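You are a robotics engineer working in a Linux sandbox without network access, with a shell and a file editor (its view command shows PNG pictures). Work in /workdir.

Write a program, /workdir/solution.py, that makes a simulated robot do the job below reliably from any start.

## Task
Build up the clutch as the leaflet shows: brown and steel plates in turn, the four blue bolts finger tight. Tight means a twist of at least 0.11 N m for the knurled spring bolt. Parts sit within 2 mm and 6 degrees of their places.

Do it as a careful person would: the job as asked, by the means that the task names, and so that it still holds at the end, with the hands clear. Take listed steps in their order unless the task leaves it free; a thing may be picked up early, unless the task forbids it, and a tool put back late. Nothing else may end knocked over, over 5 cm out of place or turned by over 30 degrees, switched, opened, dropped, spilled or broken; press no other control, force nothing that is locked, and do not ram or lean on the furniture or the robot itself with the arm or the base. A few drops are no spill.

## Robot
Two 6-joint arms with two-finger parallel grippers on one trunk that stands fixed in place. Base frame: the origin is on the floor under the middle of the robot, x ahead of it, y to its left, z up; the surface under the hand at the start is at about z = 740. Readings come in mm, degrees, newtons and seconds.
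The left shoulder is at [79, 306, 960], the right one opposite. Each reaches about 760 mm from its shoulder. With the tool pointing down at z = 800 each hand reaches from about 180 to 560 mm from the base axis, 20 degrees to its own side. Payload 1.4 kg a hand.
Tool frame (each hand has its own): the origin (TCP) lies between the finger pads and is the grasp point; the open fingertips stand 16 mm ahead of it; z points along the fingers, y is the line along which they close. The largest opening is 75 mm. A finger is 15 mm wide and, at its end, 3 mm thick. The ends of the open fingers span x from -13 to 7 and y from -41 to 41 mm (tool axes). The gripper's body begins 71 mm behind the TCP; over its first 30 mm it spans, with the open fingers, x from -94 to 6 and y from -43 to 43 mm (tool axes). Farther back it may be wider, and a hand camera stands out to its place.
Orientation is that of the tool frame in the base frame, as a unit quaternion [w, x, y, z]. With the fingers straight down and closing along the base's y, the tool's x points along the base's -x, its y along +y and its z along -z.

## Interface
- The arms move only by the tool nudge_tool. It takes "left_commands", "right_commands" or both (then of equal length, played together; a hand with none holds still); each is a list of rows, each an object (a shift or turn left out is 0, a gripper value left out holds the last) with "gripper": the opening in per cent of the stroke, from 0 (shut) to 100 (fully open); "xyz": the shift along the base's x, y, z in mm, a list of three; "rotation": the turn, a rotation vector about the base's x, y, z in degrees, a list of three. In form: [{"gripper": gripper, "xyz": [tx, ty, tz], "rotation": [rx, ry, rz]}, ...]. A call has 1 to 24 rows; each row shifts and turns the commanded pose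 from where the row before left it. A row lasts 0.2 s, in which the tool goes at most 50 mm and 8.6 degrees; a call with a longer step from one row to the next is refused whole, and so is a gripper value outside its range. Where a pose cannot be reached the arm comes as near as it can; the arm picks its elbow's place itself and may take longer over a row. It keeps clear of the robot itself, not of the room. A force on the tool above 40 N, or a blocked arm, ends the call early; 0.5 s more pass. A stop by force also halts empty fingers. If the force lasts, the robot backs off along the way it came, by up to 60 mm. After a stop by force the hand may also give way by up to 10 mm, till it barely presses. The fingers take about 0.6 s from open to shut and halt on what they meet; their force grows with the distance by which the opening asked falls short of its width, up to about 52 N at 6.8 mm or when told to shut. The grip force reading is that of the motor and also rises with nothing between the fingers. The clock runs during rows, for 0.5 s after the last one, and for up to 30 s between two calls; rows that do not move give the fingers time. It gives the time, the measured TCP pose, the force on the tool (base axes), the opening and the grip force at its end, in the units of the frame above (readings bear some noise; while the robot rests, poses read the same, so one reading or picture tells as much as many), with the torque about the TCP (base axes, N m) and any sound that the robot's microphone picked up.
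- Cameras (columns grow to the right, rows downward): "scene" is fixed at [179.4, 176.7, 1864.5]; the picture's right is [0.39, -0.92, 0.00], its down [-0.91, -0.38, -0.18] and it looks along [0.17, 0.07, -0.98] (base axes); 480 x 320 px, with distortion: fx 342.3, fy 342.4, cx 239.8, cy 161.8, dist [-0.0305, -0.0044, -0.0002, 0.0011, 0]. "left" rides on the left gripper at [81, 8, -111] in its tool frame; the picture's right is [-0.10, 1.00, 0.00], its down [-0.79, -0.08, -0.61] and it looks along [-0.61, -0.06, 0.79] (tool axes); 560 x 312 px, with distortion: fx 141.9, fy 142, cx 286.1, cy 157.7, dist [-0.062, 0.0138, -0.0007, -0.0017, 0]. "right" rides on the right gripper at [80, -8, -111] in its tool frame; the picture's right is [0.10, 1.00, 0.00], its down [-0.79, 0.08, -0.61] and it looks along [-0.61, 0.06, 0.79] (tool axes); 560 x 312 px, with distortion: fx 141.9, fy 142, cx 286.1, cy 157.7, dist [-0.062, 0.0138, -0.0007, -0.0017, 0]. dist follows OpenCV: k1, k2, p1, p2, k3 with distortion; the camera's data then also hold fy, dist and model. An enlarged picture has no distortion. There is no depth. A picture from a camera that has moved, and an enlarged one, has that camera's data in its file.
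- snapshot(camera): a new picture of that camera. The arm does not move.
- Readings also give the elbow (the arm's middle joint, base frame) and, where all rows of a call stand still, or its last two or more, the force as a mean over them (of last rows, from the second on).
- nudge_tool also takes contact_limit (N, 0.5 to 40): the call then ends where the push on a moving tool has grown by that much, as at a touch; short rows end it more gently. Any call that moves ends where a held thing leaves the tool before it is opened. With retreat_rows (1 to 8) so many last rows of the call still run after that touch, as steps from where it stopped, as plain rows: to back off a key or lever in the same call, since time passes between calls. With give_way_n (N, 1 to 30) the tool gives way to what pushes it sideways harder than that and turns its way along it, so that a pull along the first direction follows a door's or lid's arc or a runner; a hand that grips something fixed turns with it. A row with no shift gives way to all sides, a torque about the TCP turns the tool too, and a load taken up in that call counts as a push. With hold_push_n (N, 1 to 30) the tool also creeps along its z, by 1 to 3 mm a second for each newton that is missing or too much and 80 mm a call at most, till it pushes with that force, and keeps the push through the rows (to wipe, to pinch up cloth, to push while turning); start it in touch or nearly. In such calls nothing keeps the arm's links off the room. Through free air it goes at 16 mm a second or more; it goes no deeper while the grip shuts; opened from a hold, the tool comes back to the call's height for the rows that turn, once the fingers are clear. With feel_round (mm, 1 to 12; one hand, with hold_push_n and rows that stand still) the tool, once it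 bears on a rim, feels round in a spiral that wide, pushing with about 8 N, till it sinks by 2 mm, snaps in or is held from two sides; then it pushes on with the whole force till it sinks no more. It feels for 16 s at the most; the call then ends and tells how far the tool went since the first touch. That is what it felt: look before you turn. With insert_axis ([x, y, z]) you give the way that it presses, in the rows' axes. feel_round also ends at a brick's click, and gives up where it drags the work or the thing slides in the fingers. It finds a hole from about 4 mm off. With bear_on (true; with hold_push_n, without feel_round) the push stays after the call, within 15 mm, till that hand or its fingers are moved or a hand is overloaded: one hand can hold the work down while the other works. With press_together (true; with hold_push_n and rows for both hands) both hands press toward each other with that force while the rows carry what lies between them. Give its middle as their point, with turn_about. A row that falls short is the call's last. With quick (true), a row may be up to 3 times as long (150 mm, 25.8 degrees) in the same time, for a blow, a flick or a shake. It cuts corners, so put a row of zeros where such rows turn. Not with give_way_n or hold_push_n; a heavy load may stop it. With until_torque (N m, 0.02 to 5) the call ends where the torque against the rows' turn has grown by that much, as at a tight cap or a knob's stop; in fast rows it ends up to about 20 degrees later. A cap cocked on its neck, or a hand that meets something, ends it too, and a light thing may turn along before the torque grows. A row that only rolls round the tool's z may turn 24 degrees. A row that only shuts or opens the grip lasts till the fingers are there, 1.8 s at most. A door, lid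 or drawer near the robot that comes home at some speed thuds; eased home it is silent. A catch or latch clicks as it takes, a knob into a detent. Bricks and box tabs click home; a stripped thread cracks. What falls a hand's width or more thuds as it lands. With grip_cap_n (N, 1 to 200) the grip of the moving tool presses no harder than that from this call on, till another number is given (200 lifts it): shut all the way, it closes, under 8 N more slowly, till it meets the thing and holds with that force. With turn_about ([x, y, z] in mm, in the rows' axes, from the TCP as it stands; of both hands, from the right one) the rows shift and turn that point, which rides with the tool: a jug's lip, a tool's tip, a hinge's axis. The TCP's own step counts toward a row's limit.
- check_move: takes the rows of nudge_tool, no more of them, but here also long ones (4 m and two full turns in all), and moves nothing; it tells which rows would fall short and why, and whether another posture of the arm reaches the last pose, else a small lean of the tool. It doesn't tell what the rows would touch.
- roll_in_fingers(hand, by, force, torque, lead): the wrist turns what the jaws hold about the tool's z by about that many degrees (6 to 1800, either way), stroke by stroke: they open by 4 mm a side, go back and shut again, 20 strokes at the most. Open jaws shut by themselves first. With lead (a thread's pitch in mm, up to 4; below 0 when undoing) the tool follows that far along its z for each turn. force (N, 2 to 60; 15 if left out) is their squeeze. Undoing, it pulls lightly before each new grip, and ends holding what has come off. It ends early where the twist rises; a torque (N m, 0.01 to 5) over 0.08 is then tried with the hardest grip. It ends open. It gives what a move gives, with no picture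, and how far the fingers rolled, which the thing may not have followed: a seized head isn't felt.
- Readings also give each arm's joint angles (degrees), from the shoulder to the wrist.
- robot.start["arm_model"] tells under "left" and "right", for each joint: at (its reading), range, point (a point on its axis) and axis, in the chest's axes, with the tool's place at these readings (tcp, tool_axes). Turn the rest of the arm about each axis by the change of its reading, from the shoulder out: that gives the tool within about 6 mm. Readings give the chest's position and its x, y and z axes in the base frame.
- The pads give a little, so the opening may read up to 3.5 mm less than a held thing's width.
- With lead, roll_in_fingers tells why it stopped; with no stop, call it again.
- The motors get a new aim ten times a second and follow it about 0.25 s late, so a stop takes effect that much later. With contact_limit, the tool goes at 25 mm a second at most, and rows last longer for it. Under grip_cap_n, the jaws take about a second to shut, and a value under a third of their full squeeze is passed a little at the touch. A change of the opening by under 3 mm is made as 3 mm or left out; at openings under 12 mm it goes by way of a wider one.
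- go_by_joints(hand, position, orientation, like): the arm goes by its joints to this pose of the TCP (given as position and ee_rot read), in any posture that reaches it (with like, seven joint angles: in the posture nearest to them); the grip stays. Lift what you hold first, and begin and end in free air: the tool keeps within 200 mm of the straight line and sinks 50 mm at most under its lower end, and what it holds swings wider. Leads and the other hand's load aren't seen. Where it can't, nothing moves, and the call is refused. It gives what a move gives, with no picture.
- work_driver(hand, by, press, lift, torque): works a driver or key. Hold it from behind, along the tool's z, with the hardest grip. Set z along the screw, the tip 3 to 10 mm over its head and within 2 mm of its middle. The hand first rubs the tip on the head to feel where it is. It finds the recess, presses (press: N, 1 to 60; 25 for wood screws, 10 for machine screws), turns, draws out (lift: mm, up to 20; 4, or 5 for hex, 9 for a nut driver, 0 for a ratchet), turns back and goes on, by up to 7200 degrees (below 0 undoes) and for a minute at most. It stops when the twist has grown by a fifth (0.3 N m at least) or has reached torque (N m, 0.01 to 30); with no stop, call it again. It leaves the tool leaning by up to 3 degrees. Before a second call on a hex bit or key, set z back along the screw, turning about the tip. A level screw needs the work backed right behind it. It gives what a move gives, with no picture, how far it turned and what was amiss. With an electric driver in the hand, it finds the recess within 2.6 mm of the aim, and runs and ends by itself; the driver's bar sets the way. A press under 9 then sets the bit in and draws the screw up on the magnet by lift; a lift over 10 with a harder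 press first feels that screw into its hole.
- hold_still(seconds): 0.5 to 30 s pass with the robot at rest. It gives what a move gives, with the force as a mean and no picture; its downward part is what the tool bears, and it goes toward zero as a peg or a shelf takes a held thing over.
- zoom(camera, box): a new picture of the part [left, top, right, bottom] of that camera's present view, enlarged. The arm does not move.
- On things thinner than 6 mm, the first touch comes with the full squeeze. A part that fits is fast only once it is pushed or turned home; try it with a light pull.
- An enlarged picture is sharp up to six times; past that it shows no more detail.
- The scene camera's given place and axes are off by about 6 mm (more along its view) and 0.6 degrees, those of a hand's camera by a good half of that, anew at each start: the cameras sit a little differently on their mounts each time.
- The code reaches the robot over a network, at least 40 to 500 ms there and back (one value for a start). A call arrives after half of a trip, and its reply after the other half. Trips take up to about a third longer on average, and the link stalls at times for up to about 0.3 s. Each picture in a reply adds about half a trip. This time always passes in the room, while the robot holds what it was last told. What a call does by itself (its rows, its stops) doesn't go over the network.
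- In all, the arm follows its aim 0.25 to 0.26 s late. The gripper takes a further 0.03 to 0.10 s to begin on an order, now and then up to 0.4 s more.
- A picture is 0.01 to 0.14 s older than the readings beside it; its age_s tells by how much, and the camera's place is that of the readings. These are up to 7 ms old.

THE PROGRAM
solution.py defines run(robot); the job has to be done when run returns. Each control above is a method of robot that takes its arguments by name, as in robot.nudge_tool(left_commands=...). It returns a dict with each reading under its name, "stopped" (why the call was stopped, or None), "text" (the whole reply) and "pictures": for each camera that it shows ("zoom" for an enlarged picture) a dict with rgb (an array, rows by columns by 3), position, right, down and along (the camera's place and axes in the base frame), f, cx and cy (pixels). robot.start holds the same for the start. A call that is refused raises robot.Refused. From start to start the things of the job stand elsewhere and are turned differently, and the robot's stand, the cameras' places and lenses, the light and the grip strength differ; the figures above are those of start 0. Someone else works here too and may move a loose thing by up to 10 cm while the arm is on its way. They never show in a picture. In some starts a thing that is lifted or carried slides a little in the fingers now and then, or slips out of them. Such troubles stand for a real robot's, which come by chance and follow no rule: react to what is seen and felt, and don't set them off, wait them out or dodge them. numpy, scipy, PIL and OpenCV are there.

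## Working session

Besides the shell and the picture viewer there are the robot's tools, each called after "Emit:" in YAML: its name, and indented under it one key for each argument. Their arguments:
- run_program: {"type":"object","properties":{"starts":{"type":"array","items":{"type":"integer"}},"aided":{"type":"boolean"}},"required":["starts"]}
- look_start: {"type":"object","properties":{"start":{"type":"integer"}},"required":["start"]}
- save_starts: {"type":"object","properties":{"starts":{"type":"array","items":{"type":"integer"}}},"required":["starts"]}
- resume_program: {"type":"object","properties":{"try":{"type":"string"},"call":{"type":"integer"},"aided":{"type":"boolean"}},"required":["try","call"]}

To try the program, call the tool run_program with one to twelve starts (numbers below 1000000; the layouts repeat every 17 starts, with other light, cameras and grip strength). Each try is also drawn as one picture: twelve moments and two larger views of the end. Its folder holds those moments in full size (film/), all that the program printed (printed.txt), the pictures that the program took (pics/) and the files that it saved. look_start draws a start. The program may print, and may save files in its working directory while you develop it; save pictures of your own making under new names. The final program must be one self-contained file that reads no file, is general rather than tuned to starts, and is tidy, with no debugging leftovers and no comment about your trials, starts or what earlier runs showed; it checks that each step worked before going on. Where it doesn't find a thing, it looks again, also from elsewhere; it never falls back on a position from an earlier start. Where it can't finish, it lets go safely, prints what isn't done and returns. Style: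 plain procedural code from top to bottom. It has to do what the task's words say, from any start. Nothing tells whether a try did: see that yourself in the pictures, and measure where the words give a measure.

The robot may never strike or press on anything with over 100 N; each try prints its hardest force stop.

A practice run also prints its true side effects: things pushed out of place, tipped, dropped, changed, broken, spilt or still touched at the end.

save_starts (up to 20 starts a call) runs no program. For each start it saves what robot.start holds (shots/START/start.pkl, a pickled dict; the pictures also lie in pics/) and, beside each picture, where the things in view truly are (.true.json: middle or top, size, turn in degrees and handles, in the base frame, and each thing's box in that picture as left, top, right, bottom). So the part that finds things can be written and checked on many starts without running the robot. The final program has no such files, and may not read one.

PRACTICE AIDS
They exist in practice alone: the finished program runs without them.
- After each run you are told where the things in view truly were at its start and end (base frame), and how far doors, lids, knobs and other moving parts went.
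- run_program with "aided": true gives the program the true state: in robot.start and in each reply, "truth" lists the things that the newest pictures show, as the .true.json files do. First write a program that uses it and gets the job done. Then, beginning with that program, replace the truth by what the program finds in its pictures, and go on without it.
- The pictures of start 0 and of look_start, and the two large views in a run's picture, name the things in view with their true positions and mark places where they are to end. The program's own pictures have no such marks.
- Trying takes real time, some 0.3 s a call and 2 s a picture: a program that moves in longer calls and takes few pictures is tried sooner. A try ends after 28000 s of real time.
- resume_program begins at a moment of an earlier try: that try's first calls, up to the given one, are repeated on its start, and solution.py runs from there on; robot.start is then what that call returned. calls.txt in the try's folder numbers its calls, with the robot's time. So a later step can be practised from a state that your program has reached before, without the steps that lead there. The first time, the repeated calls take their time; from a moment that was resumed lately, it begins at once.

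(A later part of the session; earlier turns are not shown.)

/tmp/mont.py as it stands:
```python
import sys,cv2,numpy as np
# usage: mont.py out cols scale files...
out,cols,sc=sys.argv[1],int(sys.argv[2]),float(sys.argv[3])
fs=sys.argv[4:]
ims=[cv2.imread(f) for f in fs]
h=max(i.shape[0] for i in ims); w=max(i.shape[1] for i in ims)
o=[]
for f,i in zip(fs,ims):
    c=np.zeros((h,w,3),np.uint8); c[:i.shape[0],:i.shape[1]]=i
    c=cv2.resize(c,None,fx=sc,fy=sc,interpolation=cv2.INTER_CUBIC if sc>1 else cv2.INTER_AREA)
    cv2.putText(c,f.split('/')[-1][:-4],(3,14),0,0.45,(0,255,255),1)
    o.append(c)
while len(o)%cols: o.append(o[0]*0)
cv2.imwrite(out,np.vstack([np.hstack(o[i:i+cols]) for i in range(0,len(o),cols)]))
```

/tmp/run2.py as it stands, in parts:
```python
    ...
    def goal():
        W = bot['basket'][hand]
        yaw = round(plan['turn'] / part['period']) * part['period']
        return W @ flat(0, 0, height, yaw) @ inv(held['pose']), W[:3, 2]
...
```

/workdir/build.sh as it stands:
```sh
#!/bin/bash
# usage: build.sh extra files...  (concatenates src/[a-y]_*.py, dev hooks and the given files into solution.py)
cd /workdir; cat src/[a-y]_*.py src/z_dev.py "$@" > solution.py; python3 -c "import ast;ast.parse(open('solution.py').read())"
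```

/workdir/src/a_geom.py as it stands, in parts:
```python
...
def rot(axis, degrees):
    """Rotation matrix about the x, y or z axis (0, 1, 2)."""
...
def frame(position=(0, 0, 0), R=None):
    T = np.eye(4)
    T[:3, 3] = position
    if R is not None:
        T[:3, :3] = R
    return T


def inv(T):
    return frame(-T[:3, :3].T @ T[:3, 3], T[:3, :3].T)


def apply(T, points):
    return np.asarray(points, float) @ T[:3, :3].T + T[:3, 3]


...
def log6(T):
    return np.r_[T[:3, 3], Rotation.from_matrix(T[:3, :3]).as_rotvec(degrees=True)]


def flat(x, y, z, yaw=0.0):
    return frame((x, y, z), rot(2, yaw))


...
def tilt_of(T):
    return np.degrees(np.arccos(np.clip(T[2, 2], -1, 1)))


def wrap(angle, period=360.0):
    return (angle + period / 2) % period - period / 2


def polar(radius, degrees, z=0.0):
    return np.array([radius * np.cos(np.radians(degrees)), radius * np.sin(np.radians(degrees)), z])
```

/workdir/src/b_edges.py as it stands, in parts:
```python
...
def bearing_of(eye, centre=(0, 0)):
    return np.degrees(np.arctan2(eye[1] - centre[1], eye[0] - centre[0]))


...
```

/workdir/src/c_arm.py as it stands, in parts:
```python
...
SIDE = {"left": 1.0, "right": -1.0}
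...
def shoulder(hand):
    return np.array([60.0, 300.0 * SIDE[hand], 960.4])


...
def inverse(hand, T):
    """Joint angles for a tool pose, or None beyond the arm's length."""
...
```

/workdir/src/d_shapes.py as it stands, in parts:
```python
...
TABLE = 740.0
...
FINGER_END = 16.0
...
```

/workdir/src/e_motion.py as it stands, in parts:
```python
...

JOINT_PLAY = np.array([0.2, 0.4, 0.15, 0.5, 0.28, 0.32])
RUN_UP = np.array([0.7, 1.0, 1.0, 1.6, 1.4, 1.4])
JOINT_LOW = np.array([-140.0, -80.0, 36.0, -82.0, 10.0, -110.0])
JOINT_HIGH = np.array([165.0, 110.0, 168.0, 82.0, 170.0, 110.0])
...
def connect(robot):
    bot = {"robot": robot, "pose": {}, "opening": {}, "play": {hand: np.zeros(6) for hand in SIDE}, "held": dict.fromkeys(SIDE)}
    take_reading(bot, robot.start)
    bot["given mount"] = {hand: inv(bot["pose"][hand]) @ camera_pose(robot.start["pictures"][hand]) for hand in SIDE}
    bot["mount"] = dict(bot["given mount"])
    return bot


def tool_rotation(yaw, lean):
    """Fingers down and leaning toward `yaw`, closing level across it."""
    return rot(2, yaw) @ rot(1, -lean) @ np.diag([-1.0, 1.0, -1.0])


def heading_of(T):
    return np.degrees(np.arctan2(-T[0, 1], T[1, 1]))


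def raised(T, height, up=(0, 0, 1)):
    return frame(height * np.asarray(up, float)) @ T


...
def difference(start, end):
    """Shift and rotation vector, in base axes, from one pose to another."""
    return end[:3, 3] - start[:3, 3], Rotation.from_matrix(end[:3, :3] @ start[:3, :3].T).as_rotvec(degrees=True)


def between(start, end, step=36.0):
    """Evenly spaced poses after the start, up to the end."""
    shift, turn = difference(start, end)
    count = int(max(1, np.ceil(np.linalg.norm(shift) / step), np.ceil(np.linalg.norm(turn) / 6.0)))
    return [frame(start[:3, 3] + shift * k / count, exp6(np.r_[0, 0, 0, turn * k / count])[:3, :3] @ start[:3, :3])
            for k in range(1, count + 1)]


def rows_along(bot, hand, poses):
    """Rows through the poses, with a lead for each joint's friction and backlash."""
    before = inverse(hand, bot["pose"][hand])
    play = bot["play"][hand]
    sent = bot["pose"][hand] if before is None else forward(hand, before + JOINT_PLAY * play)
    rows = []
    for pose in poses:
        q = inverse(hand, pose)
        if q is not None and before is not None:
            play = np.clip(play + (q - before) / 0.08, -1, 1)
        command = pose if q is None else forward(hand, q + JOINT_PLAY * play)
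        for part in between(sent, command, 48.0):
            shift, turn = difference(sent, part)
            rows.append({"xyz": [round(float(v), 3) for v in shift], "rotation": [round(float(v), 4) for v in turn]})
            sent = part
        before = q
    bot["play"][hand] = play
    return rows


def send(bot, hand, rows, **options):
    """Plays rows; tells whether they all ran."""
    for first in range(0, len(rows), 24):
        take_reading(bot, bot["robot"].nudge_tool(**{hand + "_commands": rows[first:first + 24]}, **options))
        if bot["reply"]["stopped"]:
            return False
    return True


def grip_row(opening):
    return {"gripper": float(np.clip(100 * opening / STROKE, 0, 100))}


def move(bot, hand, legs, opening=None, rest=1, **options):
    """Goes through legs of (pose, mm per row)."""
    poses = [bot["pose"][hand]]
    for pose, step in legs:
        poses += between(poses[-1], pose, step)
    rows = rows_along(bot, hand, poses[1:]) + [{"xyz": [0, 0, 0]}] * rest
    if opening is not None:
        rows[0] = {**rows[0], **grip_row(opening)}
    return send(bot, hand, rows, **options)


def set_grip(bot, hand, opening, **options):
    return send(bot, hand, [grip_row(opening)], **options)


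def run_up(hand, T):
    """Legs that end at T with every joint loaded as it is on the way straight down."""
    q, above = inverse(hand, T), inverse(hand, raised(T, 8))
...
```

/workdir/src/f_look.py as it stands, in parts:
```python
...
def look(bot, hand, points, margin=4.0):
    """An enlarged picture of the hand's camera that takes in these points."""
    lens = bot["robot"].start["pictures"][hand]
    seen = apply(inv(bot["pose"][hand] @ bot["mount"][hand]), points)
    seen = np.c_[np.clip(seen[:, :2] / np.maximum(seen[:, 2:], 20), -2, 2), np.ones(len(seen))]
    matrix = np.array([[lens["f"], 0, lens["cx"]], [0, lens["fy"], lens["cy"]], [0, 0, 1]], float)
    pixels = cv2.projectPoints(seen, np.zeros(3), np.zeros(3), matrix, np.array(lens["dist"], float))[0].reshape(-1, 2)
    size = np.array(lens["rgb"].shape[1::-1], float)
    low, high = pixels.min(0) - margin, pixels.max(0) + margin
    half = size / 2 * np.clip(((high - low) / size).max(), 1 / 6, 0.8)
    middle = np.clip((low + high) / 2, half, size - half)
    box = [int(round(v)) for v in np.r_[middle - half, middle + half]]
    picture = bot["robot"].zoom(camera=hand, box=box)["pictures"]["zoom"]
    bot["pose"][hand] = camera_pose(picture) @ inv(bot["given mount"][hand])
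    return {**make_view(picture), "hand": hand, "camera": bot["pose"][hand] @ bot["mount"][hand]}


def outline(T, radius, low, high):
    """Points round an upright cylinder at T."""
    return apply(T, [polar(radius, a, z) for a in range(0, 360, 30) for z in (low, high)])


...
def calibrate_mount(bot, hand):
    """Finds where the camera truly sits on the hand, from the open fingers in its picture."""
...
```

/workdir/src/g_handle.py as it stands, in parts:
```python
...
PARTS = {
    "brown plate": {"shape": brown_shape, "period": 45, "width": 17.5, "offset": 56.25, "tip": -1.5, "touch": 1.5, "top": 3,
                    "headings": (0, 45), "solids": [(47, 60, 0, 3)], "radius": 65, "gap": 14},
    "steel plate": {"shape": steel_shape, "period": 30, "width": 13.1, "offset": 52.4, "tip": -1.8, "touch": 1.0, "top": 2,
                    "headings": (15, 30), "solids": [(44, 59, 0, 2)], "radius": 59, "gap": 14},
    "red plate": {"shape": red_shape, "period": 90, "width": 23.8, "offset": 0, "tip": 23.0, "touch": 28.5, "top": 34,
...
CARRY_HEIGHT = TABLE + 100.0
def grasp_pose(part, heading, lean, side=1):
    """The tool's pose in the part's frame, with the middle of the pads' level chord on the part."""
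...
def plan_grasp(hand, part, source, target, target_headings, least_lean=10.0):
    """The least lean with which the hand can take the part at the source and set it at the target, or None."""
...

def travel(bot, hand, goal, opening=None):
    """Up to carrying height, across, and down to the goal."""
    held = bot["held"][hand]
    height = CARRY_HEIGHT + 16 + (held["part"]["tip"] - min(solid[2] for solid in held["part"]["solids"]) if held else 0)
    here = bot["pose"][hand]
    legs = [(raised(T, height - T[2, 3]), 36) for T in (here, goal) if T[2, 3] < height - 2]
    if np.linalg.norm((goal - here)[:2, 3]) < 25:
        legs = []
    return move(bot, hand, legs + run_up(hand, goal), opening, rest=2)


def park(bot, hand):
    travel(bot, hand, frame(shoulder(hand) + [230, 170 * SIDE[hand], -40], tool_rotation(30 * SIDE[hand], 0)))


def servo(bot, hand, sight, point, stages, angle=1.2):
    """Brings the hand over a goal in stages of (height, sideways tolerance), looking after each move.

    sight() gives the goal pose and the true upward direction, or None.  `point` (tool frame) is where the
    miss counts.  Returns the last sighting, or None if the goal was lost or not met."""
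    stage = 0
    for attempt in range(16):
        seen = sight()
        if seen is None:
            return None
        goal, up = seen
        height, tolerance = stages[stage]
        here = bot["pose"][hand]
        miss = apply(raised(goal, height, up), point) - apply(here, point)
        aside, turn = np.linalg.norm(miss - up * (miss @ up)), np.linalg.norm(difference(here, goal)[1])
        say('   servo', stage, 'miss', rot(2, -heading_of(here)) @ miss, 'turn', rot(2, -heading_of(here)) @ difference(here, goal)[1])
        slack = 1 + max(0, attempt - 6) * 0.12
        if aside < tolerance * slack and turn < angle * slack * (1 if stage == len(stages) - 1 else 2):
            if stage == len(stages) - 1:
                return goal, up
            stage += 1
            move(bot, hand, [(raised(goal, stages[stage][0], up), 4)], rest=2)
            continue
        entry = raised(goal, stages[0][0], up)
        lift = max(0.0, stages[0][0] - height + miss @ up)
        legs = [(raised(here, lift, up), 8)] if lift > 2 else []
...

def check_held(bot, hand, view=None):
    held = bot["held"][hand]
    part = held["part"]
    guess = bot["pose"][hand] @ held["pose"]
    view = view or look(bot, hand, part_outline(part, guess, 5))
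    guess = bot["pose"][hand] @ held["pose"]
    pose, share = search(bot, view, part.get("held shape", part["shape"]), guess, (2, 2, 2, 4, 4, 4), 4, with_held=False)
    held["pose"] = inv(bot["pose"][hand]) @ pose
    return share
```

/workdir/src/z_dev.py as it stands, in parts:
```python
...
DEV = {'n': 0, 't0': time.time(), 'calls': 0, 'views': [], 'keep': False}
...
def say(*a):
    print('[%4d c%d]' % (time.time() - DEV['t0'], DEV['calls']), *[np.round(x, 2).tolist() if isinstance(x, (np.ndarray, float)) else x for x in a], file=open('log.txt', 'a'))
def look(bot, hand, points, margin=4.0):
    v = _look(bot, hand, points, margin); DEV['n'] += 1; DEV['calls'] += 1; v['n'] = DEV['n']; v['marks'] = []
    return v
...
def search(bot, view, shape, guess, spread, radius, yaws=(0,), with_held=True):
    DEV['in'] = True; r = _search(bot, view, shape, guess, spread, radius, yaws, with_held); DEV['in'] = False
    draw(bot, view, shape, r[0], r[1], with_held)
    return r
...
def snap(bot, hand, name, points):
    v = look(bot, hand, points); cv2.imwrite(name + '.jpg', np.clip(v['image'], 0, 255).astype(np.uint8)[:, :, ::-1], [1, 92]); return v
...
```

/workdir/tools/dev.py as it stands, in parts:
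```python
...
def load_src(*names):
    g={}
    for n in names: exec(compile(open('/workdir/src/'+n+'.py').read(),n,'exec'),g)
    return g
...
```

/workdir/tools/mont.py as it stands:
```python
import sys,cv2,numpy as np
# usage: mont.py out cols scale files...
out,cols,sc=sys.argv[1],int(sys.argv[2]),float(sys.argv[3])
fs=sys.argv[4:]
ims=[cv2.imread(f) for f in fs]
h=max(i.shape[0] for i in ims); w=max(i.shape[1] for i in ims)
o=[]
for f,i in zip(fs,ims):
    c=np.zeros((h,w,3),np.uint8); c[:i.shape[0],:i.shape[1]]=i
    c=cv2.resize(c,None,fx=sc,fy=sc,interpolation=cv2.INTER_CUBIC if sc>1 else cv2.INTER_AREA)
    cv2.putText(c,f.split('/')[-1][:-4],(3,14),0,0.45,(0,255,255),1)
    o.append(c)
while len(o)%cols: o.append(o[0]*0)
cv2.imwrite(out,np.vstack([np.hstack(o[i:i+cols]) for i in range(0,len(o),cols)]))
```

```bash
cd /workdir
mkdir -p old && cp src/*.py old/ && python3 - <<'EOF'
s=open('src/e_motion.py').read()
s=s.replace('''JOINT_PLAY = np.array([0.2, 0.4, 0.15, 0.5, 0.28, 0.32])
RUN_UP = np.array([0.7, 1.0, 1.0, 1.6, 1.4, 1.4])
''','')
s=s.replace('''"play": {hand: np.zeros(6) for hand in SIDE}, ''','')
s=s.replace('''    bot["mount"] = dict(bot["given mount"])
''','''    bot["mount"] = dict(bot["given mount"])
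    bot["lens"] = robot.start["pictures"]
''')
i=s.index('def rows_along'); j=s.index('def send')
s=s[:i]+'''def rows_through(start, legs):
    """Rows that lead from the start through legs of (pose, mm per row)."""
    rows = []
    for end, step in legs:
        for pose in between(start, end, step):
            shift, turn = difference(start, pose)
            rows.append({"xyz": [round(float(v), 3) for v in shift], "rotation": [round(float(v), 4) for v in turn]})
            start = pose
    return rows


'''+s[j:]
i=s.index('def move('); 
s=s[:i]+'''def move(bot, hand, legs, opening=None, rest=1, **options):
    rows = rows_through(bot["pose"][hand], legs) + [{"xyz": [0, 0, 0]}] * rest
    if opening is not None:
        rows[0] = {**rows[0], **grip_row(opening)}
    return send(bot, hand, rows, **options)


def set_grip(bot, hand, opening, **options):
    return send(bot, hand, [grip_row(opening)], **options)


def way_down(hand, goal, height, up=(0, 0, 1)):
    """Legs that always come to the goal alike, from one side and then from above, so that the joints' play repeats."""
    top = raised(goal, height, up)
    aside = frame(polar(5.0, bearing_of(goal[:3, 3], shoulder(hand)) + 90)) @ top
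    return [(aside, 36), (top, 5), (goal, 3.5)]
'''
open('src/e_motion.py','w').write(s)
s=open('src/f_look.py').read()
s=s.replace('bot["robot"].start["pictures"][hand]','bot["lens"][hand]')
open('src/f_look.py','w').write(s)
EOF
python3 - <<'EOF'
import json,glob,numpy as np,sys
sys.path.insert(0,'/workdir/tools'); from dev import *
G=load_src('a_geom','b_edges','c_arm','d_shapes','e_motion','f_look','g_handle'); globals().update(G)
for s in range(17):
    t=json.load(open(glob.glob(f'/workdir/shots/{s}/**/*scene*.true.json',recursive=True)[0]))['things']
    b=[x for x in t if 'basket' in x['name']][0]; W=flat(*b['centre'][:2],740,b['yaw']+90)
    h=bearing_of(W[:3,3],shoulder('left')); out=[]
    for J3 in (40,55,70):
        for lean in range(0,80):
            q=inverse('left',flat(*b['centre'][:2],790)@grasp_pose(PARTS['pusher'],h,lean))
            if q is not None and q[2]>=J3: break
        out.append(lean)
    print(s,b['centre'][:2],'dist %.0f'%np.hypot(*(W[:2,3]-shoulder('left')[:2])),'bearing %.0f'%h,'basket yaw-bearing %.0f'%wrap(b['yaw']+90-h,90),'lean for J3 40/55/70',out)
EOF
```

```text
0 [499.0, 291.0] dist 439 bearing -1 basket yaw-bearing -1 lean for J3 40/55/70 [0, 0, 5]
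1 [501.0, 162.0] dist 462 bearing -17 basket yaw-bearing 16 lean for J3 40/55/70 [0, 3, 10]
2 [590.0, 79.0] dist 574 bearing -23 basket yaw-bearing 21 lean for J3 40/55/70 [24, 29, 35]
3 [502.0, 132.0] dist 473 bearing -21 basket yaw-bearing 14 lean for J3 40/55/70 [1, 6, 12]
4 [669.0, 135.0] dist 631 bearing -15 basket yaw-bearing 11 lean for J3 40/55/70 [37, 42, 49]
5 [491.0, 241.0] dist 435 bearing -8 basket yaw-bearing 17 lean for J3 40/55/70 [0, 0, 4]
6 [536.0, 234.0] dist 481 bearing -8 basket yaw-bearing 15 lean for J3 40/55/70 [3, 8, 14]
7 [548.0, 131.0] dist 516 bearing -19 basket yaw-bearing 27 lean for J3 40/55/70 [11, 16, 22]
8 [526.0, 137.0] dist 494 bearing -19 basket yaw-bearing 21 lean for J3 40/55/70 [6, 11, 17]
9 [586.0, 149.0] dist 547 bearing -16 basket yaw-bearing 24 lean for J3 40/55/70 [18, 23, 29]
10 [507.0, 105.0] dist 488 bearing -24 basket yaw-bearing 21 lean for J3 40/55/70 [5, 9, 16]
11 [497.0, 172.0] dist 455 bearing -16 basket yaw-bearing 7 lean for J3 40/55/70 [0, 2, 9]
12 [501.0, 97.0] dist 485 bearing -25 basket yaw-bearing 40 lean for J3 40/55/70 [4, 9, 15]
13 [534.0, 54.0] dist 534 bearing -27 basket yaw-bearing 34 lean for J3 40/55/70 [15, 20, 26]
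14 [564.0, 12.0] dist 580 bearing -30 basket yaw-bearing 30 lean for J3 40/55/70 [26, 30, 37]
15 [598.0, 157.0] dist 557 bearing -15 basket yaw-bearing 17 lean for J3 40/55/70 [20, 25, 31]
16 [639.0, 27.0] dist 640 bearing -25 basket yaw-bearing 29 lean for J3 40/55/70 [39, 44, 52]
```

```bash
cd /workdir && python3 - <<'EOF'
s=open('src/g_handle.py').read()
i=s.index('def travel(')
s=s[:i]+'''def travel(bot, hand, goal, opening=None):
    """Up to carrying height, across, and down to the goal."""
    held = bot["held"][hand]
    height = CARRY_HEIGHT + 16 + (held["part"]["tip"] - min(solid[2] for solid in held["part"]["solids"]) if held else 0)
    here = bot["pose"][hand]
    legs = [(raised(T, height - T[2, 3]), 36) for T in (here, goal) if T[2, 3] < height - 2]
    if np.linalg.norm((goal - here)[:2, 3]) < 25:
        legs = []
    return move(bot, hand, legs + way_down(hand, goal, 10), opening, rest=2)


def park(bot, hand):
    travel(bot, hand, frame(shoulder(hand) + [230, 170 * SIDE[hand], -40], tool_rotation(30 * SIDE[hand], 0)))


def miss_of(bot, hand, seen):
    """How far the hand is from a sighted goal: sideways (a vector), above it, and turned."""
    here = bot["pose"][hand]
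    miss = apply(here, seen["point"]) - apply(seen["goal"], seen["point"])
    above = float(miss @ seen["up"])
    return miss - above * seen["up"], above, float(np.linalg.norm(difference(here, seen["goal"])[1]))


def come_down(bot, hand, seen, height, clear, pressed=0.0):
    """Rises to `clear` over the goal and comes down to `height` over it.  Small misses are partly chance, so they
    are only partly made up for.  `pressed` is how far the last move aimed below where the hand was stopped."""
    here, up = bot["pose"][hand], seen["up"]
    aside, above, turn = miss_of(bot, hand, seen)
    size = np.linalg.norm(aside)
    R = seen["goal"][:3, :3] if turn > 1.2 else here[:3, :3]
    point = apply(here, seen["point"]) - aside * np.clip(0.4 + size / 6, 0.55, 1.0) + up * (height - above + pressed)
    goal = frame(point - R @ seen["point"], R)
    rise = max(clear - above, 0.0) + pressed
    legs = [(raised(here, rise, up), 12)] if rise > 2 else []
    return move(bot, hand, legs + way_down(hand, goal, max(clear - height, 10.0), up))


def steer(bot, hand, sight, height, clear, tolerance, heights=(-3.0, 3.0), angle=2.0, tries=8):
    """Comes down again and again till a picture shows the hand at `height` over the goal.  Gives that sighting."""
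    for attempt in range(tries):
        seen = sight()
        if seen is None:
            return None
        aside, above, turn = miss_of(bot, hand, seen)
        say('   steer', height, 'aside', rot(2, -heading_of(seen['goal'])) @ aside, 'above', above, 'turn', turn)
        slack = 1 + 0.15 * max(0, attempt - 3)
        if np.linalg.norm(aside) < tolerance * slack and heights[0] * slack < above - height < heights[1] * slack and turn < angle * slack:
            return seen
        far = np.linalg.norm(aside) > 6 or turn > 5
        come_down(bot, hand, seen, max(height, clear) if far else height, clear)
    return None


def part_outline(part, pose, extra=0.0):
    return outline(pose, part["radius"] + extra, min(solid[2] for solid in part["solids"]) - extra / 2, part["top"] + extra / 2)


def pick(bot, hand, name, guess, target, target_headings, least_lean=10.0):
    part = PARTS[name]
    plan = plan_grasp(hand, part, guess, target, target_headings, least_lean)
    clear = part["top"] - part["tip"] + 5
    travel(bot, hand, raised(guess @ plan["grasp"], clear + 25), part["width"] + part["gap"])
    view = look(bot, hand, part_outline(part, guess, 25))
    yaws = np.arange(0, part["period"], 5.0 if part["offset"] else 10.0) if part["period"] else (0,) if name != "spring" else (0, 90, 180, 270)
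    pose, share = search(bot, view, part["shape"], guess, (15, 15, 15, 4, 4, 6), 25, yaws)
    say('found', name, share, log6(inv(guess) @ pose))
    plan = plan_grasp(hand, part, pose, target, target_headings, least_lean)
    say('plan', plan['lean'], heading_of(pose @ plan['grasp']), plan['turn'])
    move(bot, hand, way_down(hand, raised(pose @ plan["grasp"], clear + 3), 10))
    state = {"pose": pose}

    def sight():
        view = look(bot, hand, part_outline(part, state["pose"], 7))
        state["pose"], share = search(bot, view, part["shape"], state["pose"], (5, 5, 5, 1.5, 1.5, 3), 7)
        say('   part', share, tilt_of(state['pose']))
        if share > 0.4:
            return {"goal": state["pose"] @ plan["grasp"], "up": state["pose"][:3, 2], "point": [0, 0, FINGER_END]}

    seen = steer(bot, hand, sight, 0.0, clear, 1.6, (-1.5, 1.0))
    if seen is None:
        return None
    before = inv(bot["pose"][hand]) @ state["pose"]
    say('at grasp', log6(plan['grasp'] @ before))
    set_grip(bot, hand, 0)
    say('grip', bot['opening'][hand], bot['reply'][hand + '_finger_force'])
    move(bot, hand, [(raised(bot["pose"][hand], 18, seen["up"]), 4), (raised(bot["pose"][hand], 40, seen["up"]), 12)])
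    bot["held"][hand] = {"part": part, "pose": before}
    share = check_held(bot, hand)
    say('in hand', share, log6(inv(before) @ bot["held"][hand]["pose"]), bot['opening'][hand])
    return plan


'''+s[s.index('def check_held'):]
open('src/g_handle.py','w').write(s)
EOF
cat > /tmp/common.py <<'EOF'


def truth(bot, name):
    return [t for t in bot['truth'] if name in t['name']]

def begin(robot):
    bot = connect(robot); t = robot.start['truth']
    bot['truth'] = t['things'] if isinstance(t, dict) else t
    b = truth(bot, 'basket')[0]; bot['basket'] = {h: flat(*b['centre'][:2], TABLE, b['yaw'] + 90) for h in SIDE}
    bot['shape'] = basket_shape
    p, w = truth(bot, 'pusher')[0], truth(bot, 'washer')[0]; u = (np.array(p['centre']) - w['centre'])[:2] / 2; v = np.array([u[1], -u[0]]) / 52
    P = np.array(p['centre'][:2])
    bot['where'] = {'rod': flat(*(P + u), 744), 'pusher': flat(*P, 744), 'bearing': flat(*(P - u), 751), 'washer': flat(*(P - 2 * u), 751),
                    'bolt': [flat(*(P + u * (1 - k) + 44 * v), 758.4) for k in range(4)]}
    bot['mount']['left'], share = calibrate_mount(bot, 'left'); say('mount', share, log6(inv(bot['given mount']['left']) @ bot['mount']['left']))
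    park(bot, 'right')
    return bot

def see_basket(bot, hand, radius=7):
    W = bot['basket'][hand]
    view = look(bot, hand, outline(W, 60 + radius, 45, 66))
    W, share = search(bot, view, bot['shape'], W, (8, 8, 8, 3, 3, 3), radius)
    if share > 0.4: bot['basket'][hand] = W
    return share, view

def insert(bot, hand, plan, spot, mouth, depth, need, tolerance=1.5, opening=3.0):
    held = bot['held'][hand]; part = held['part']
    def aim():
        W = bot['basket'][hand]
        yaw = round(plan['turn'] / part['period']) * part['period'] if part['period'] else plan['turn']
        goal = W @ flat(*spot, mouth, yaw) @ inv(held['pose'])
        return {'goal': goal, 'up': W[:3, 2], 'point': held['pose'][:3, 3]}
    travel(bot, hand, raised(aim()['goal'], 66 - mouth + 22))
    say('basket', see_basket(bot, hand, 25)[0])
    move(bot, hand, way_down(hand, raised(aim()['goal'], 12), 10))
    def sight():
        share, view = see_basket(bot, hand)
        before = held['pose']; s2 = check_held(bot, hand, view)
        say('   basket', share, 'held', s2, log6(inv(before) @ held['pose']))
        return aim() if share > 0.4 else None
    seen = steer(bot, hand, sight, 5.0, 12.0, tolerance, (-3, 3), 1.5)
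    pressed = 0.0
    for attempt in range(8):
        come_down(bot, hand, seen, -depth, 6.0, pressed)
        seen = sight(); aside, above, turn = miss_of(bot, hand, seen)
        say('   insert', attempt, 'aside', rot(2, -heading_of(seen['goal'])) @ aside, 'above', above, 'turn', turn, bot['reply'][hand + '_wrist_force'])
        if above < -need: break
        pressed = above + depth
    set_grip(bot, hand, part['width'] + opening); bot['held'][hand] = None
    move(bot, hand, [(raised(bot['pose'][hand], 40, seen['up']), 10)], rest=2)
    share, view = see_basket(bot, hand, 12)
    snap(bot, hand, 'after%d' % DEV['n'], outline(bot['basket'][hand], 30, 36, 70))
EOF
cat > /tmp/run6.py <<'EOF'

def run(robot):
    bot = begin(robot); hand = 'left'
    W = bot['basket'][hand]
    plan = pick(bot, hand, 'rod', bot['where']['rod'], W @ flat(0, 0, 30), (0, 5), 16)
    insert(bot, hand, plan, (0, 0), 36, 9, 4)
    plan = pick(bot, hand, 'pusher', bot['where']['pusher'], W @ flat(0, 0, 30), (0, 90), 16)
    insert(bot, hand, plan, (0, 0), 36, 6, 3)
EOF
./build.sh /tmp/common.py /tmp/run6.py
```

```text
(no output)
```

Emit:
run_program:
  starts: [0,4]
  aided: true

```text
start 0: the program crashed; ended at 77 s after 54 calls; force stops 0; side effects: none; picture: runs/017_start0/film.png
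truly, at the start (base frame, mm): clutch basket on its stand middle [499.0, 291.0, 773.0], turned -92.0 degrees; brown friction plate middle [469.0, 674.0, 752.0], turned -68.0 degrees; steel drive plate middle [477.0, 47.0, 752.0], turned -90.0 degrees; brown friction plate middle [468.0, 520.0, 752.0], turned -68.0 degrees; steel drive plate middle [323.0, 47.0, 752.0], turned -90.0 degrees; brown friction plate middle [315.0, 675.0, 752.0], turned -68.0 degrees; steel drive plate middle [323.0, -107.0, 752.0], turned -90.0 degrees; brown friction plate middle [314.0, 521.0, 752.0], turned -68.0 degrees; clutch push rod middle [271.0, 372.0, 762.0], turned -97.0 degrees; clutch pusher middle [264.0, 321.0, 754.0], turned -97.0 degrees; needle thrust bearing middle [258.0, 269.0, 752.0], turned -97.0 degrees; thrust washer middle [251.0, 217.0, 752.0], turned -97.0 degrees; red pressure plate middle [477.0, -107.0, 761.0], turned -90.0 degrees; clutch spring middle [358.0, 361.0, 759.0], turned -97.0 degrees; clutch spring middle [352.0, 310.0, 759.0], turned -97.0 degrees; clutch spring middle [345.0, 258.0, 759.0], turned -97.0 degrees
truly, at the end (base frame, mm): clutch basket on its stand middle [499.0, 291.0, 773.0], turned -92.0 degrees; brown friction plate middle [469.0, 674.0, 752.0], turned -68.0 degrees; steel drive plate middle [477.0, 47.0, 752.0], turned -90.0 degrees; brown friction plate middle [468.0, 520.0, 752.0], turned -68.0 degrees; steel drive plate middle [323.0, 47.0, 752.0], turned -90.0 degrees; brown friction plate middle [315.0, 675.0, 752.0], turned -68.0 degrees; steel drive plate middle [323.0, -107.0, 752.0], turned -90.0 degrees; brown friction plate middle [314.0, 521.0, 752.0], turned -68.0 degrees; clutch push rod middle [516.0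, 281.0, 774.0], turned 119.0 degrees; clutch pusher middle [265.0, 321.0, 754.0], turned -98.0 degrees; needle thrust bearing middle [259.0, 269.0, 752.0], turned -98.0 degrees; thrust washer middle [252.0, 218.0, 752.0], turned -98.0 degrees; red pressure plate middle [477.0, -107.0, 761.0], turned -90.0 degrees; clutch spring middle [360.0, 361.0, 759.0], turned -98.0 degrees; clutch spring middle [353.0, 309.0, 759.0], turned -98.0 degrees; clutch spring middle [346.0, 258.0, 759.0], turned -98.0 degrees
Traceback (most recent call last):
  File "solution.py", line 908, in run
    insert(bot, hand, plan, (0, 0), 36, 6, 3)
    ~~~~~~^^^^^^^^^^^^^^^^^^^^^^^^^^^^^^^^^^^
  File "solution.py", line 875, in insert
    held = bot['held'][hand]; part = held['part']
                                     ~~~~^^^^^^^^
TypeError: 'NoneType' object is not subscriptable

start 4: the program ran to its end; ended at 120 s after 72 calls; force stops 0; side effects: none; picture: runs/017_start4/film.png
truly, at the start (base frame, mm): clutch basket on its stand middle [669.0, 135.0, 773.0], turned 176.0 degrees; brown friction plate middle [625.0, 501.0, 752.0], turned -64.0 degrees; steel drive plate middle [616.0, -105.0, 752.0], turned -91.0 degrees; brown friction plate middle [634.0, 348.0, 752.0], turned -64.0 degrees; steel drive plate middle [462.0, -102.0, 752.0], turned -91.0 degrees; brown friction plate middle [471.0, 493.0, 752.0], turned -64.0 degrees; steel drive plate middle [459.0, -256.0, 752.0], turned -91.0 degrees; brown friction plate middle [480.0, 339.0, 752.0], turned -64.0 degrees; clutch pusher middle [404.0, 150.0, 754.0], turned -92.0 degrees; needle thrust bearing middle [403.0, 98.0, 752.0], turned -92.0 degrees; thrust washer middle [401.0, 46.0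, 752.0], turned -92.0 degrees; red pressure plate middle [644.0, -257.0, 761.0], turned -114.0 degrees; clutch spring middle [624.0, 16.0, 755.0], turned -146.0 degrees; clutch spring middle [497.0, 198.0, 759.0], turned 24.0 degrees; clutch spring middle [540.0, 28.0, 755.0], turned 0.0 degrees; clutch spring middle [552.0, 116.0, 755.0], turned 41.0 degrees
truly, at the end (base frame, mm): clutch basket on its stand middle [669.0, 135.0, 773.0], turned 176.0 degrees; brown friction plate middle [625.0, 501.0, 752.0], turned -64.0 degrees; steel drive plate middle [616.0, -105.0, 752.0], turned -91.0 degrees; brown friction plate middle [634.0, 348.0, 752.0], turned -64.0 degrees; steel drive plate middle [462.0, -102.0, 752.0], turned -91.0 degrees; brown friction plate middle [471.0, 493.0, 752.0], turned -64.0 degrees; steel drive plate middle [459.0, -256.0, 752.0], turned -91.0 degrees; brown friction plate middle [480.0, 339.0, 752.0], turned -64.0 degrees; clutch push rod middle [642.0, 138.0, 784.0], turned -87.0 degrees; clutch pusher middle [670.0, 135.0, 786.0], turned -69.0 degrees; needle thrust bearing middle [403.0, 97.0, 752.0], turned -92.0 degrees; thrust washer middle [401.0, 45.0, 752.0], turned -92.0 degrees; red pressure plate middle [644.0, -257.0, 761.0], turned -114.0 degrees; clutch spring middle [624.0, 16.0, 755.0], turned -146.0 degrees; clutch spring middle [497.0, 197.0, 759.0], turned 24.0 degrees; clutch spring middle [540.0, 28.0, 755.0], turned 0.0 degrees
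```

```bash
cd /workdir; cat runs/017_start0/log.txt runs/017_start4/log.txt; ls runs/017_start0 runs/017_start4 | tr '\n' ' '
```

```text
[   1 c1] mount 0.8 [4.32, -3.5, -3.12, 0.13, -0.06, -0.04]
[  10 c4] found rod 0.95 [-7.28, -9.68, -2.27, -2.01, 3.79, 0.0]
[  10 c4] plan 16.0 20.02 -20.0
[  14 c6]    part 0.95 5.16
[  14 c6]    steer 0.0 aside [-3.56, 0.38, 0.32] above 20.16 turn 1.0
[  18 c8]    part 0.97 4.83
[  18 c8]    steer 0.0 aside [-3.51, 0.37, 0.29] above 2.25 turn 0.66
[  22 c10]    part 0.92 3.44
[  22 c10]    steer 0.0 aside [-3.83, 0.82, 0.23] above 1.82 turn 0.74
[  26 c12]    part 0.97 3.66
[  26 c12]    steer 0.0 aside [0.87, -0.53, -0.05] above -0.02 turn 0.57
[  26 c12] at grasp [-0.78, 0.33, 0.0, 0.28, -0.5, -0.08]
[  28 c13] grip 6.7 52.1
[  36 c15] in hand 0.64 [-3.83, -1.59, -1.67, -0.6, 1.81, -0.0] 6.7
[  43 c17] basket 0.91
[  48 c19]    basket 0.88 held 0.79 [1.58, -0.11, 3.96, -2.19, 1.44, -0.0]
[  48 c19]    steer 5.0 aside [-1.83, -1.02, 0.14] above 15.75 turn 2.35
[  53 c21]    basket 0.87 held 0.77 [1.81, 0.94, -2.3, 0.72, 2.2, 0.0]
[  53 c21]    steer 5.0 aside [1.36, -3.09, -0.08] above 3.66 turn 2.37
[  57 c23]    basket 0.86 held 0.68 [0.37, 0.07, -0.4, -0.18, 0.53, 0.0]
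[  57 c23]    steer 5.0 aside [-0.51, 3.62, -0.0] above 4.41 turn 0.99
[  63 c25]    basket 0.82 held 0.77 [0.18, 0.1, -0.18, 0.25, 0.22, -0.0]
[  63 c25]    steer 5.0 aside [0.86, -1.1, -0.05] above 4.91 turn 1.13
[  68 c27]    basket 0.81 held 0.71 [0.28, 0.1, -0.32, 0.29, 0.38, -0.0]
[  68 c27]    insert 0 aside [-0.97, -0.05, 0.07] above -2.46 turn 1.6 [-1.8, 1.2, 17.3]
[  74 c29]    basket 0.84 held 0.74 [0.96, 0.14, -1.16, -0.56, 1.02, 0.0]
[  74 c29]    insert 1 aside [1.3, 1.04, -0.11] above -3.69 turn 1.35 [-0.7, 0.0, 16.1]
[  81 c31]    basket 0.82 held 0.83 [1.79, 0.54, -1.62, -0.03, 1.06, -0.0]
[  81 c31]    insert 2 aside [2.26, -0.71, -0.16] above -5.09 turn 1.36 [-2.7, -0.1, 13.9]
[  93 c37] found pusher 0.83 [0.82, -3.5, -11.97, -1.88, 3.69, 0.0]
[  93 c37] plan 16.0 5.05 -5.0
[  96 c39]    part 0.7 5.91
[  96 c39]    steer 0.0 aside [-4.46, 2.01, 0.46] above 11.81 turn 2.04
[ 100 c41]    part 0.98 5.08
[ 100 c41]    steer 0.0 aside [4.32, -3.47, -0.38] above 1.95 turn 1.36
[ 103 c43]    part 0.95 5.14
[ 103 c43]    steer 0.0 aside [1.89, 0.15, -0.17] above 5.29 turn 0.53
[ 107 c45]    part 0.93 5.09
[ 107 c45]    steer 0.0 aside [0.76, 0.21, -0.07] above 5.19 turn 0.47
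[ 110 c47]    part 0.94 5.15
[ 110 c47]    steer 0.0 aside [0.19, -0.85, -0.01] above 4.88 turn 0.46
[ 114 c49]    part 0.92 5.03
[ 114 c49]    steer 0.0 aside [0.17, 0.07, -0.01] above 4.92 turn 0.44
[ 117 c51]    part 0.9 5.19
[ 117 c51]    steer 0.0 aside [-0.36, 0.75, 0.03] above 5.24 turn 0.56
[ 121 c53]    part 0.93 5.11
[ 121 c53]    steer 0.0 aside [1.18, 0.43, -0.11] above 5.32 turn 0.65
[   1 c1] mount 0.99 [0.32, 1.34, 0.35, -0.01, 0.0, 0.04]
[  11 c4] found rod 0.88 [1.35, -3.9, -5.04, -1.52, 0.06, 0.0]
[  11 c4] plan 40.0 -15.0 95.0
[  15 c6]    part 1.0 1.71
[  15 c6]    steer 0.0 aside [-1.12, -0.36, 0.01] above 20.08 turn 0.74
[  19 c8]    part 1.0 1.55
[  19 c8]    steer 0.0 aside [0.36, -1.47, 0.04] above -0.22 turn 0.87
[  19 c8] at grasp [-0.36, 1.38, 0.27, -0.22, 0.76, 0.37]
[  22 c9] grip 6.5 53.8
[  29 c11] in hand 0.83 [-3.03, -0.25, 0.4, 4.06, 9.59, -0.0] 6.5
[  37 c13] basket 0.93
[  42 c15]    basket 0.83 held 0.85 [1.11, -0.36, -0.49, 0.27, 0.4, 0.0]
[  42 c15]    steer 5.0 aside [0.85, -0.95, 0.01] above 12.02 turn 0.66
[  48 c17]    basket 0.78 held 0.79 [-2.43, 0.99, 0.48, 0.59, 0.48, -0.0]
[  48 c17]    steer 5.0 aside [-2.75, -0.41, 0.06] above 5.52 turn 1.42
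[  53 c19]    basket 0.72 held 0.78 [-0.77, 0.27, 0.1, -0.02, -0.14, 0.0]
[  53 c19]    steer 5.0 aside [-1.71, 0.46, 0.02] above 5.27 turn 0.53
[  59 c21]    basket 0.71 held 0.72 [0.16, 0.03, -0.03, 0.3, 0.18, 0.0]
[  59 c21]    steer 5.0 aside [-0.26, 0.12, 0.0] above 4.52 turn 0.49
[  65 c23]    basket 0.61 held 0.86 [5.41, -2.22, -0.12, -1.13, -0.75, -0.0]
[  65 c23]    insert 0 aside [12.7, -1.22, -0.22] above 0.47 turn 3.12 [-3.5, 1.0, 5.0]
[  72 c25]    basket 0.7 held 0.84 [6.37, -1.93, -0.61, 1.27, -0.23, -0.0]
[  72 c25]    insert 1 aside [6.44, -1.1, -0.1] above -0.63 turn 0.91 [-1.8, 0.6, 4.4]
[  79 c27]    basket 0.67 held 0.52 [-0.79, 1.19, 0.07, 1.5, -1.83, 0.0]
[  79 c27]    insert 2 aside [-6.84, 0.85, 0.1] above -6.83 turn 2.8 [-2.1, 0.5, 4.1]
[  96 c33] found pusher 0.94 [-1.36, -2.01, -3.36, -0.83, 1.61, 0.0]
[  96 c33] plan 40.0 -24.99 115.0
[ 100 c35]    part 0.9 1.86
[ 100 c35]    steer 0.0 aside [0.04, 2.91, -0.09] above 16.96 turn 0.84
[ 104 c37]    part 0.91 1.72
[ 104 c37]    steer 0.0 aside [0.69, -1.9, 0.05] above -0.09 turn 0.69
[ 108 c39]    part 0.89 1.75
[ 108 c39]    steer 0.0 aside [-0.7, -1.42, 0.05] above -0.04 turn 0.67
[ 108 c39] at grasp [1.29, 0.81, 0.0, -0.64, -0.21, -0.06]
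[ 110 c40] grip 10.0 54.4
[ 116 c42] in hand 0.89 [-0.81, -1.36, -0.09, -0.39, 0.33, 0.0] 10.0
[ 125 c44] basket 0.95
[ 130 c46]    basket 0.88 held 0.67 [-1.1, -2.77, 2.66, -7.37, 1.73, -0.01]
[ 130 c46]    steer 5.0 aside [0.88, -4.32, 0.07] above 22.28 turn 7.85
[ 136 c48]    basket 0.83 held 0.93 [1.62, 3.03, -2.51, 7.75, -1.87, -0.0]
[ 136 c48]    steer 5.0 aside [2.11, 2.32, -0.07] above 9.6 turn 7.16
[ 142 c50]    basket 0.83 held 0.84 [-0.25, 0.25, 0.11, 0.34, -0.08, 0.0]
[ 142 c50]    steer 5.0 aside [-2.05, 5.17, -0.08] above 8.23 turn 2.04
[ 148 c52]    basket 0.83 held 0.93 [0.16, -0.09, -0.06, -0.04, 0.07, -0.0]
[ 148 c52]    steer 5.0 aside [0.55, -1.05, 0.01] above 6.97 turn 0.32
[ 154 c54]    basket 0.81 held 0.83 [0.1, -0.08, -0.05, 0.0, -0.11, 0.0]
[ 154 c54]    insert 0 aside [3.51, -1.17, -0.04] above 0.47 turn 1.33 [-4.1, 1.6, 3.8]
[ 164 c56]    basket 0.83 held 0.83 [0.32, -0.11, -0.11, 0.14, 0.03, -0.0]
[ 164 c56]    insert 1 aside [-0.03, -1.95, 0.04] above 0.38 turn 0.39 [-0.7, 0.5, 3.1]
[ 170 c58]    basket 0.8 held 0.84 [-0.04, 0.05, 0.01, 0.04, -0.09, -0.0]
[ 170 c58]    insert 2 aside [1.23, -2.29, 0.02] above 0.31 turn 0.58 [2.8, -2.0, 4.5]
[ 178 c60]    basket 0.83 held 0.87 [-0.13, 0.1, 0.08, -0.04, -0.04, 0.0]
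[ 178 c60]    insert 3 aside [-0.42, -0.34, 0.01] above 0.42 turn 0.31 [-3.5, 1.2, 2.6]
[ 185 c62]    basket 0.82 held 0.78 [0.1, -0.07, -0.05, -0.09, 0.03, 0.0]
[ 185 c62]    insert 4 aside [-0.6, 1.22, -0.01] above 0.43 turn 0.3 [0.4, 0.1, 3.1]
[ 194 c64]    basket 0.81 held 0.77 [-0.11, 0.07, 0.05, 0.04, -0.08, 0.0]
[ 194 c64]    insert 5 aside [-0.36, -0.01, 0.01] above 0.44 turn 0.35 [-0.5, 0.6, 2.8]
[ 201 c66]    basket 0.82 held 0.83 [0.11, -0.07, -0.05, 0.02, -0.01, 0.0]
[ 201 c66]    insert 6 aside [-0.07, -0.15, 0.0] above 0.38 turn 0.41 [1.0, 0.9, 3.5]
[ 208 c68]    basket 0.83 held 0.8 [-0.29, 0.13, 0.11, -0.04, -0.01, -0.0]
[ 208 c68]    insert 7 aside [-0.81, -0.03, 0.02] above 0.5 turn 0.3 [-0.6, 0.2, 2.9]
runs/017_start0: after16.jpg calls.txt film film.png log.txt pics printed.txt solution.py v0002.jpg v0003.jpg v0004.jpg v0005.jpg v0006.jpg v0007.jpg v0008.jpg v0009.jpg v0010.jpg v0011.jpg v0012.jpg v0013.jpg v0014.jpg v0015.jpg v0016.jpg v0018.jpg v0019.jpg v0020.jpg v0021.jpg v0022.jpg v0023.jpg v0024.jpg v0025.jpg v0026.jpg  runs/017_start4: after14.jpg after34.jpg calls.txt film film.png log.txt pics printed.txt solution.py v0002.jpg v0003.jpg v0004.jpg v0005.jpg v0006.jpg v0007.jpg v0008.jpg v0009.jpg v0010.jpg v0011.jpg v0012.jpg v0013.jpg v0014.jpg v0016.jpg v0017.jpg v0018.jpg v0019.jpg v0020.jpg v0021.jpg v0022.jpg v0023.jpg v0024.jpg v0025.jpg v0026.jpg v0027.jpg v0028.jpg v0029.jpg v0030.jpg v0031.jpg v0032.jpg v0033.jpg v0034.jpg 
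```

```bash
cd /workdir && r=runs/017_start0; python3 tools/mont.py /tmp/a.png 3 0.62 $r/v0006.jpg $r/v0007.jpg $r/v0009.jpg $r/v0011.jpg $r/v0012.jpg $r/v0013.jpg $r/v0014.jpg $r/v0015.jpg $r/v0024.jpg; r=runs/017_start4; python3 tools/mont.py /tmp/b.png 3 0.62 $r/v0004.jpg $r/v0005.jpg $r/v0009.jpg $r/v0010.jpg $r/v0011.jpg $r/v0012.jpg $r/v0020.jpg $r/v0022.jpg $r/v0031.jpg
```

```text
(no output)
```

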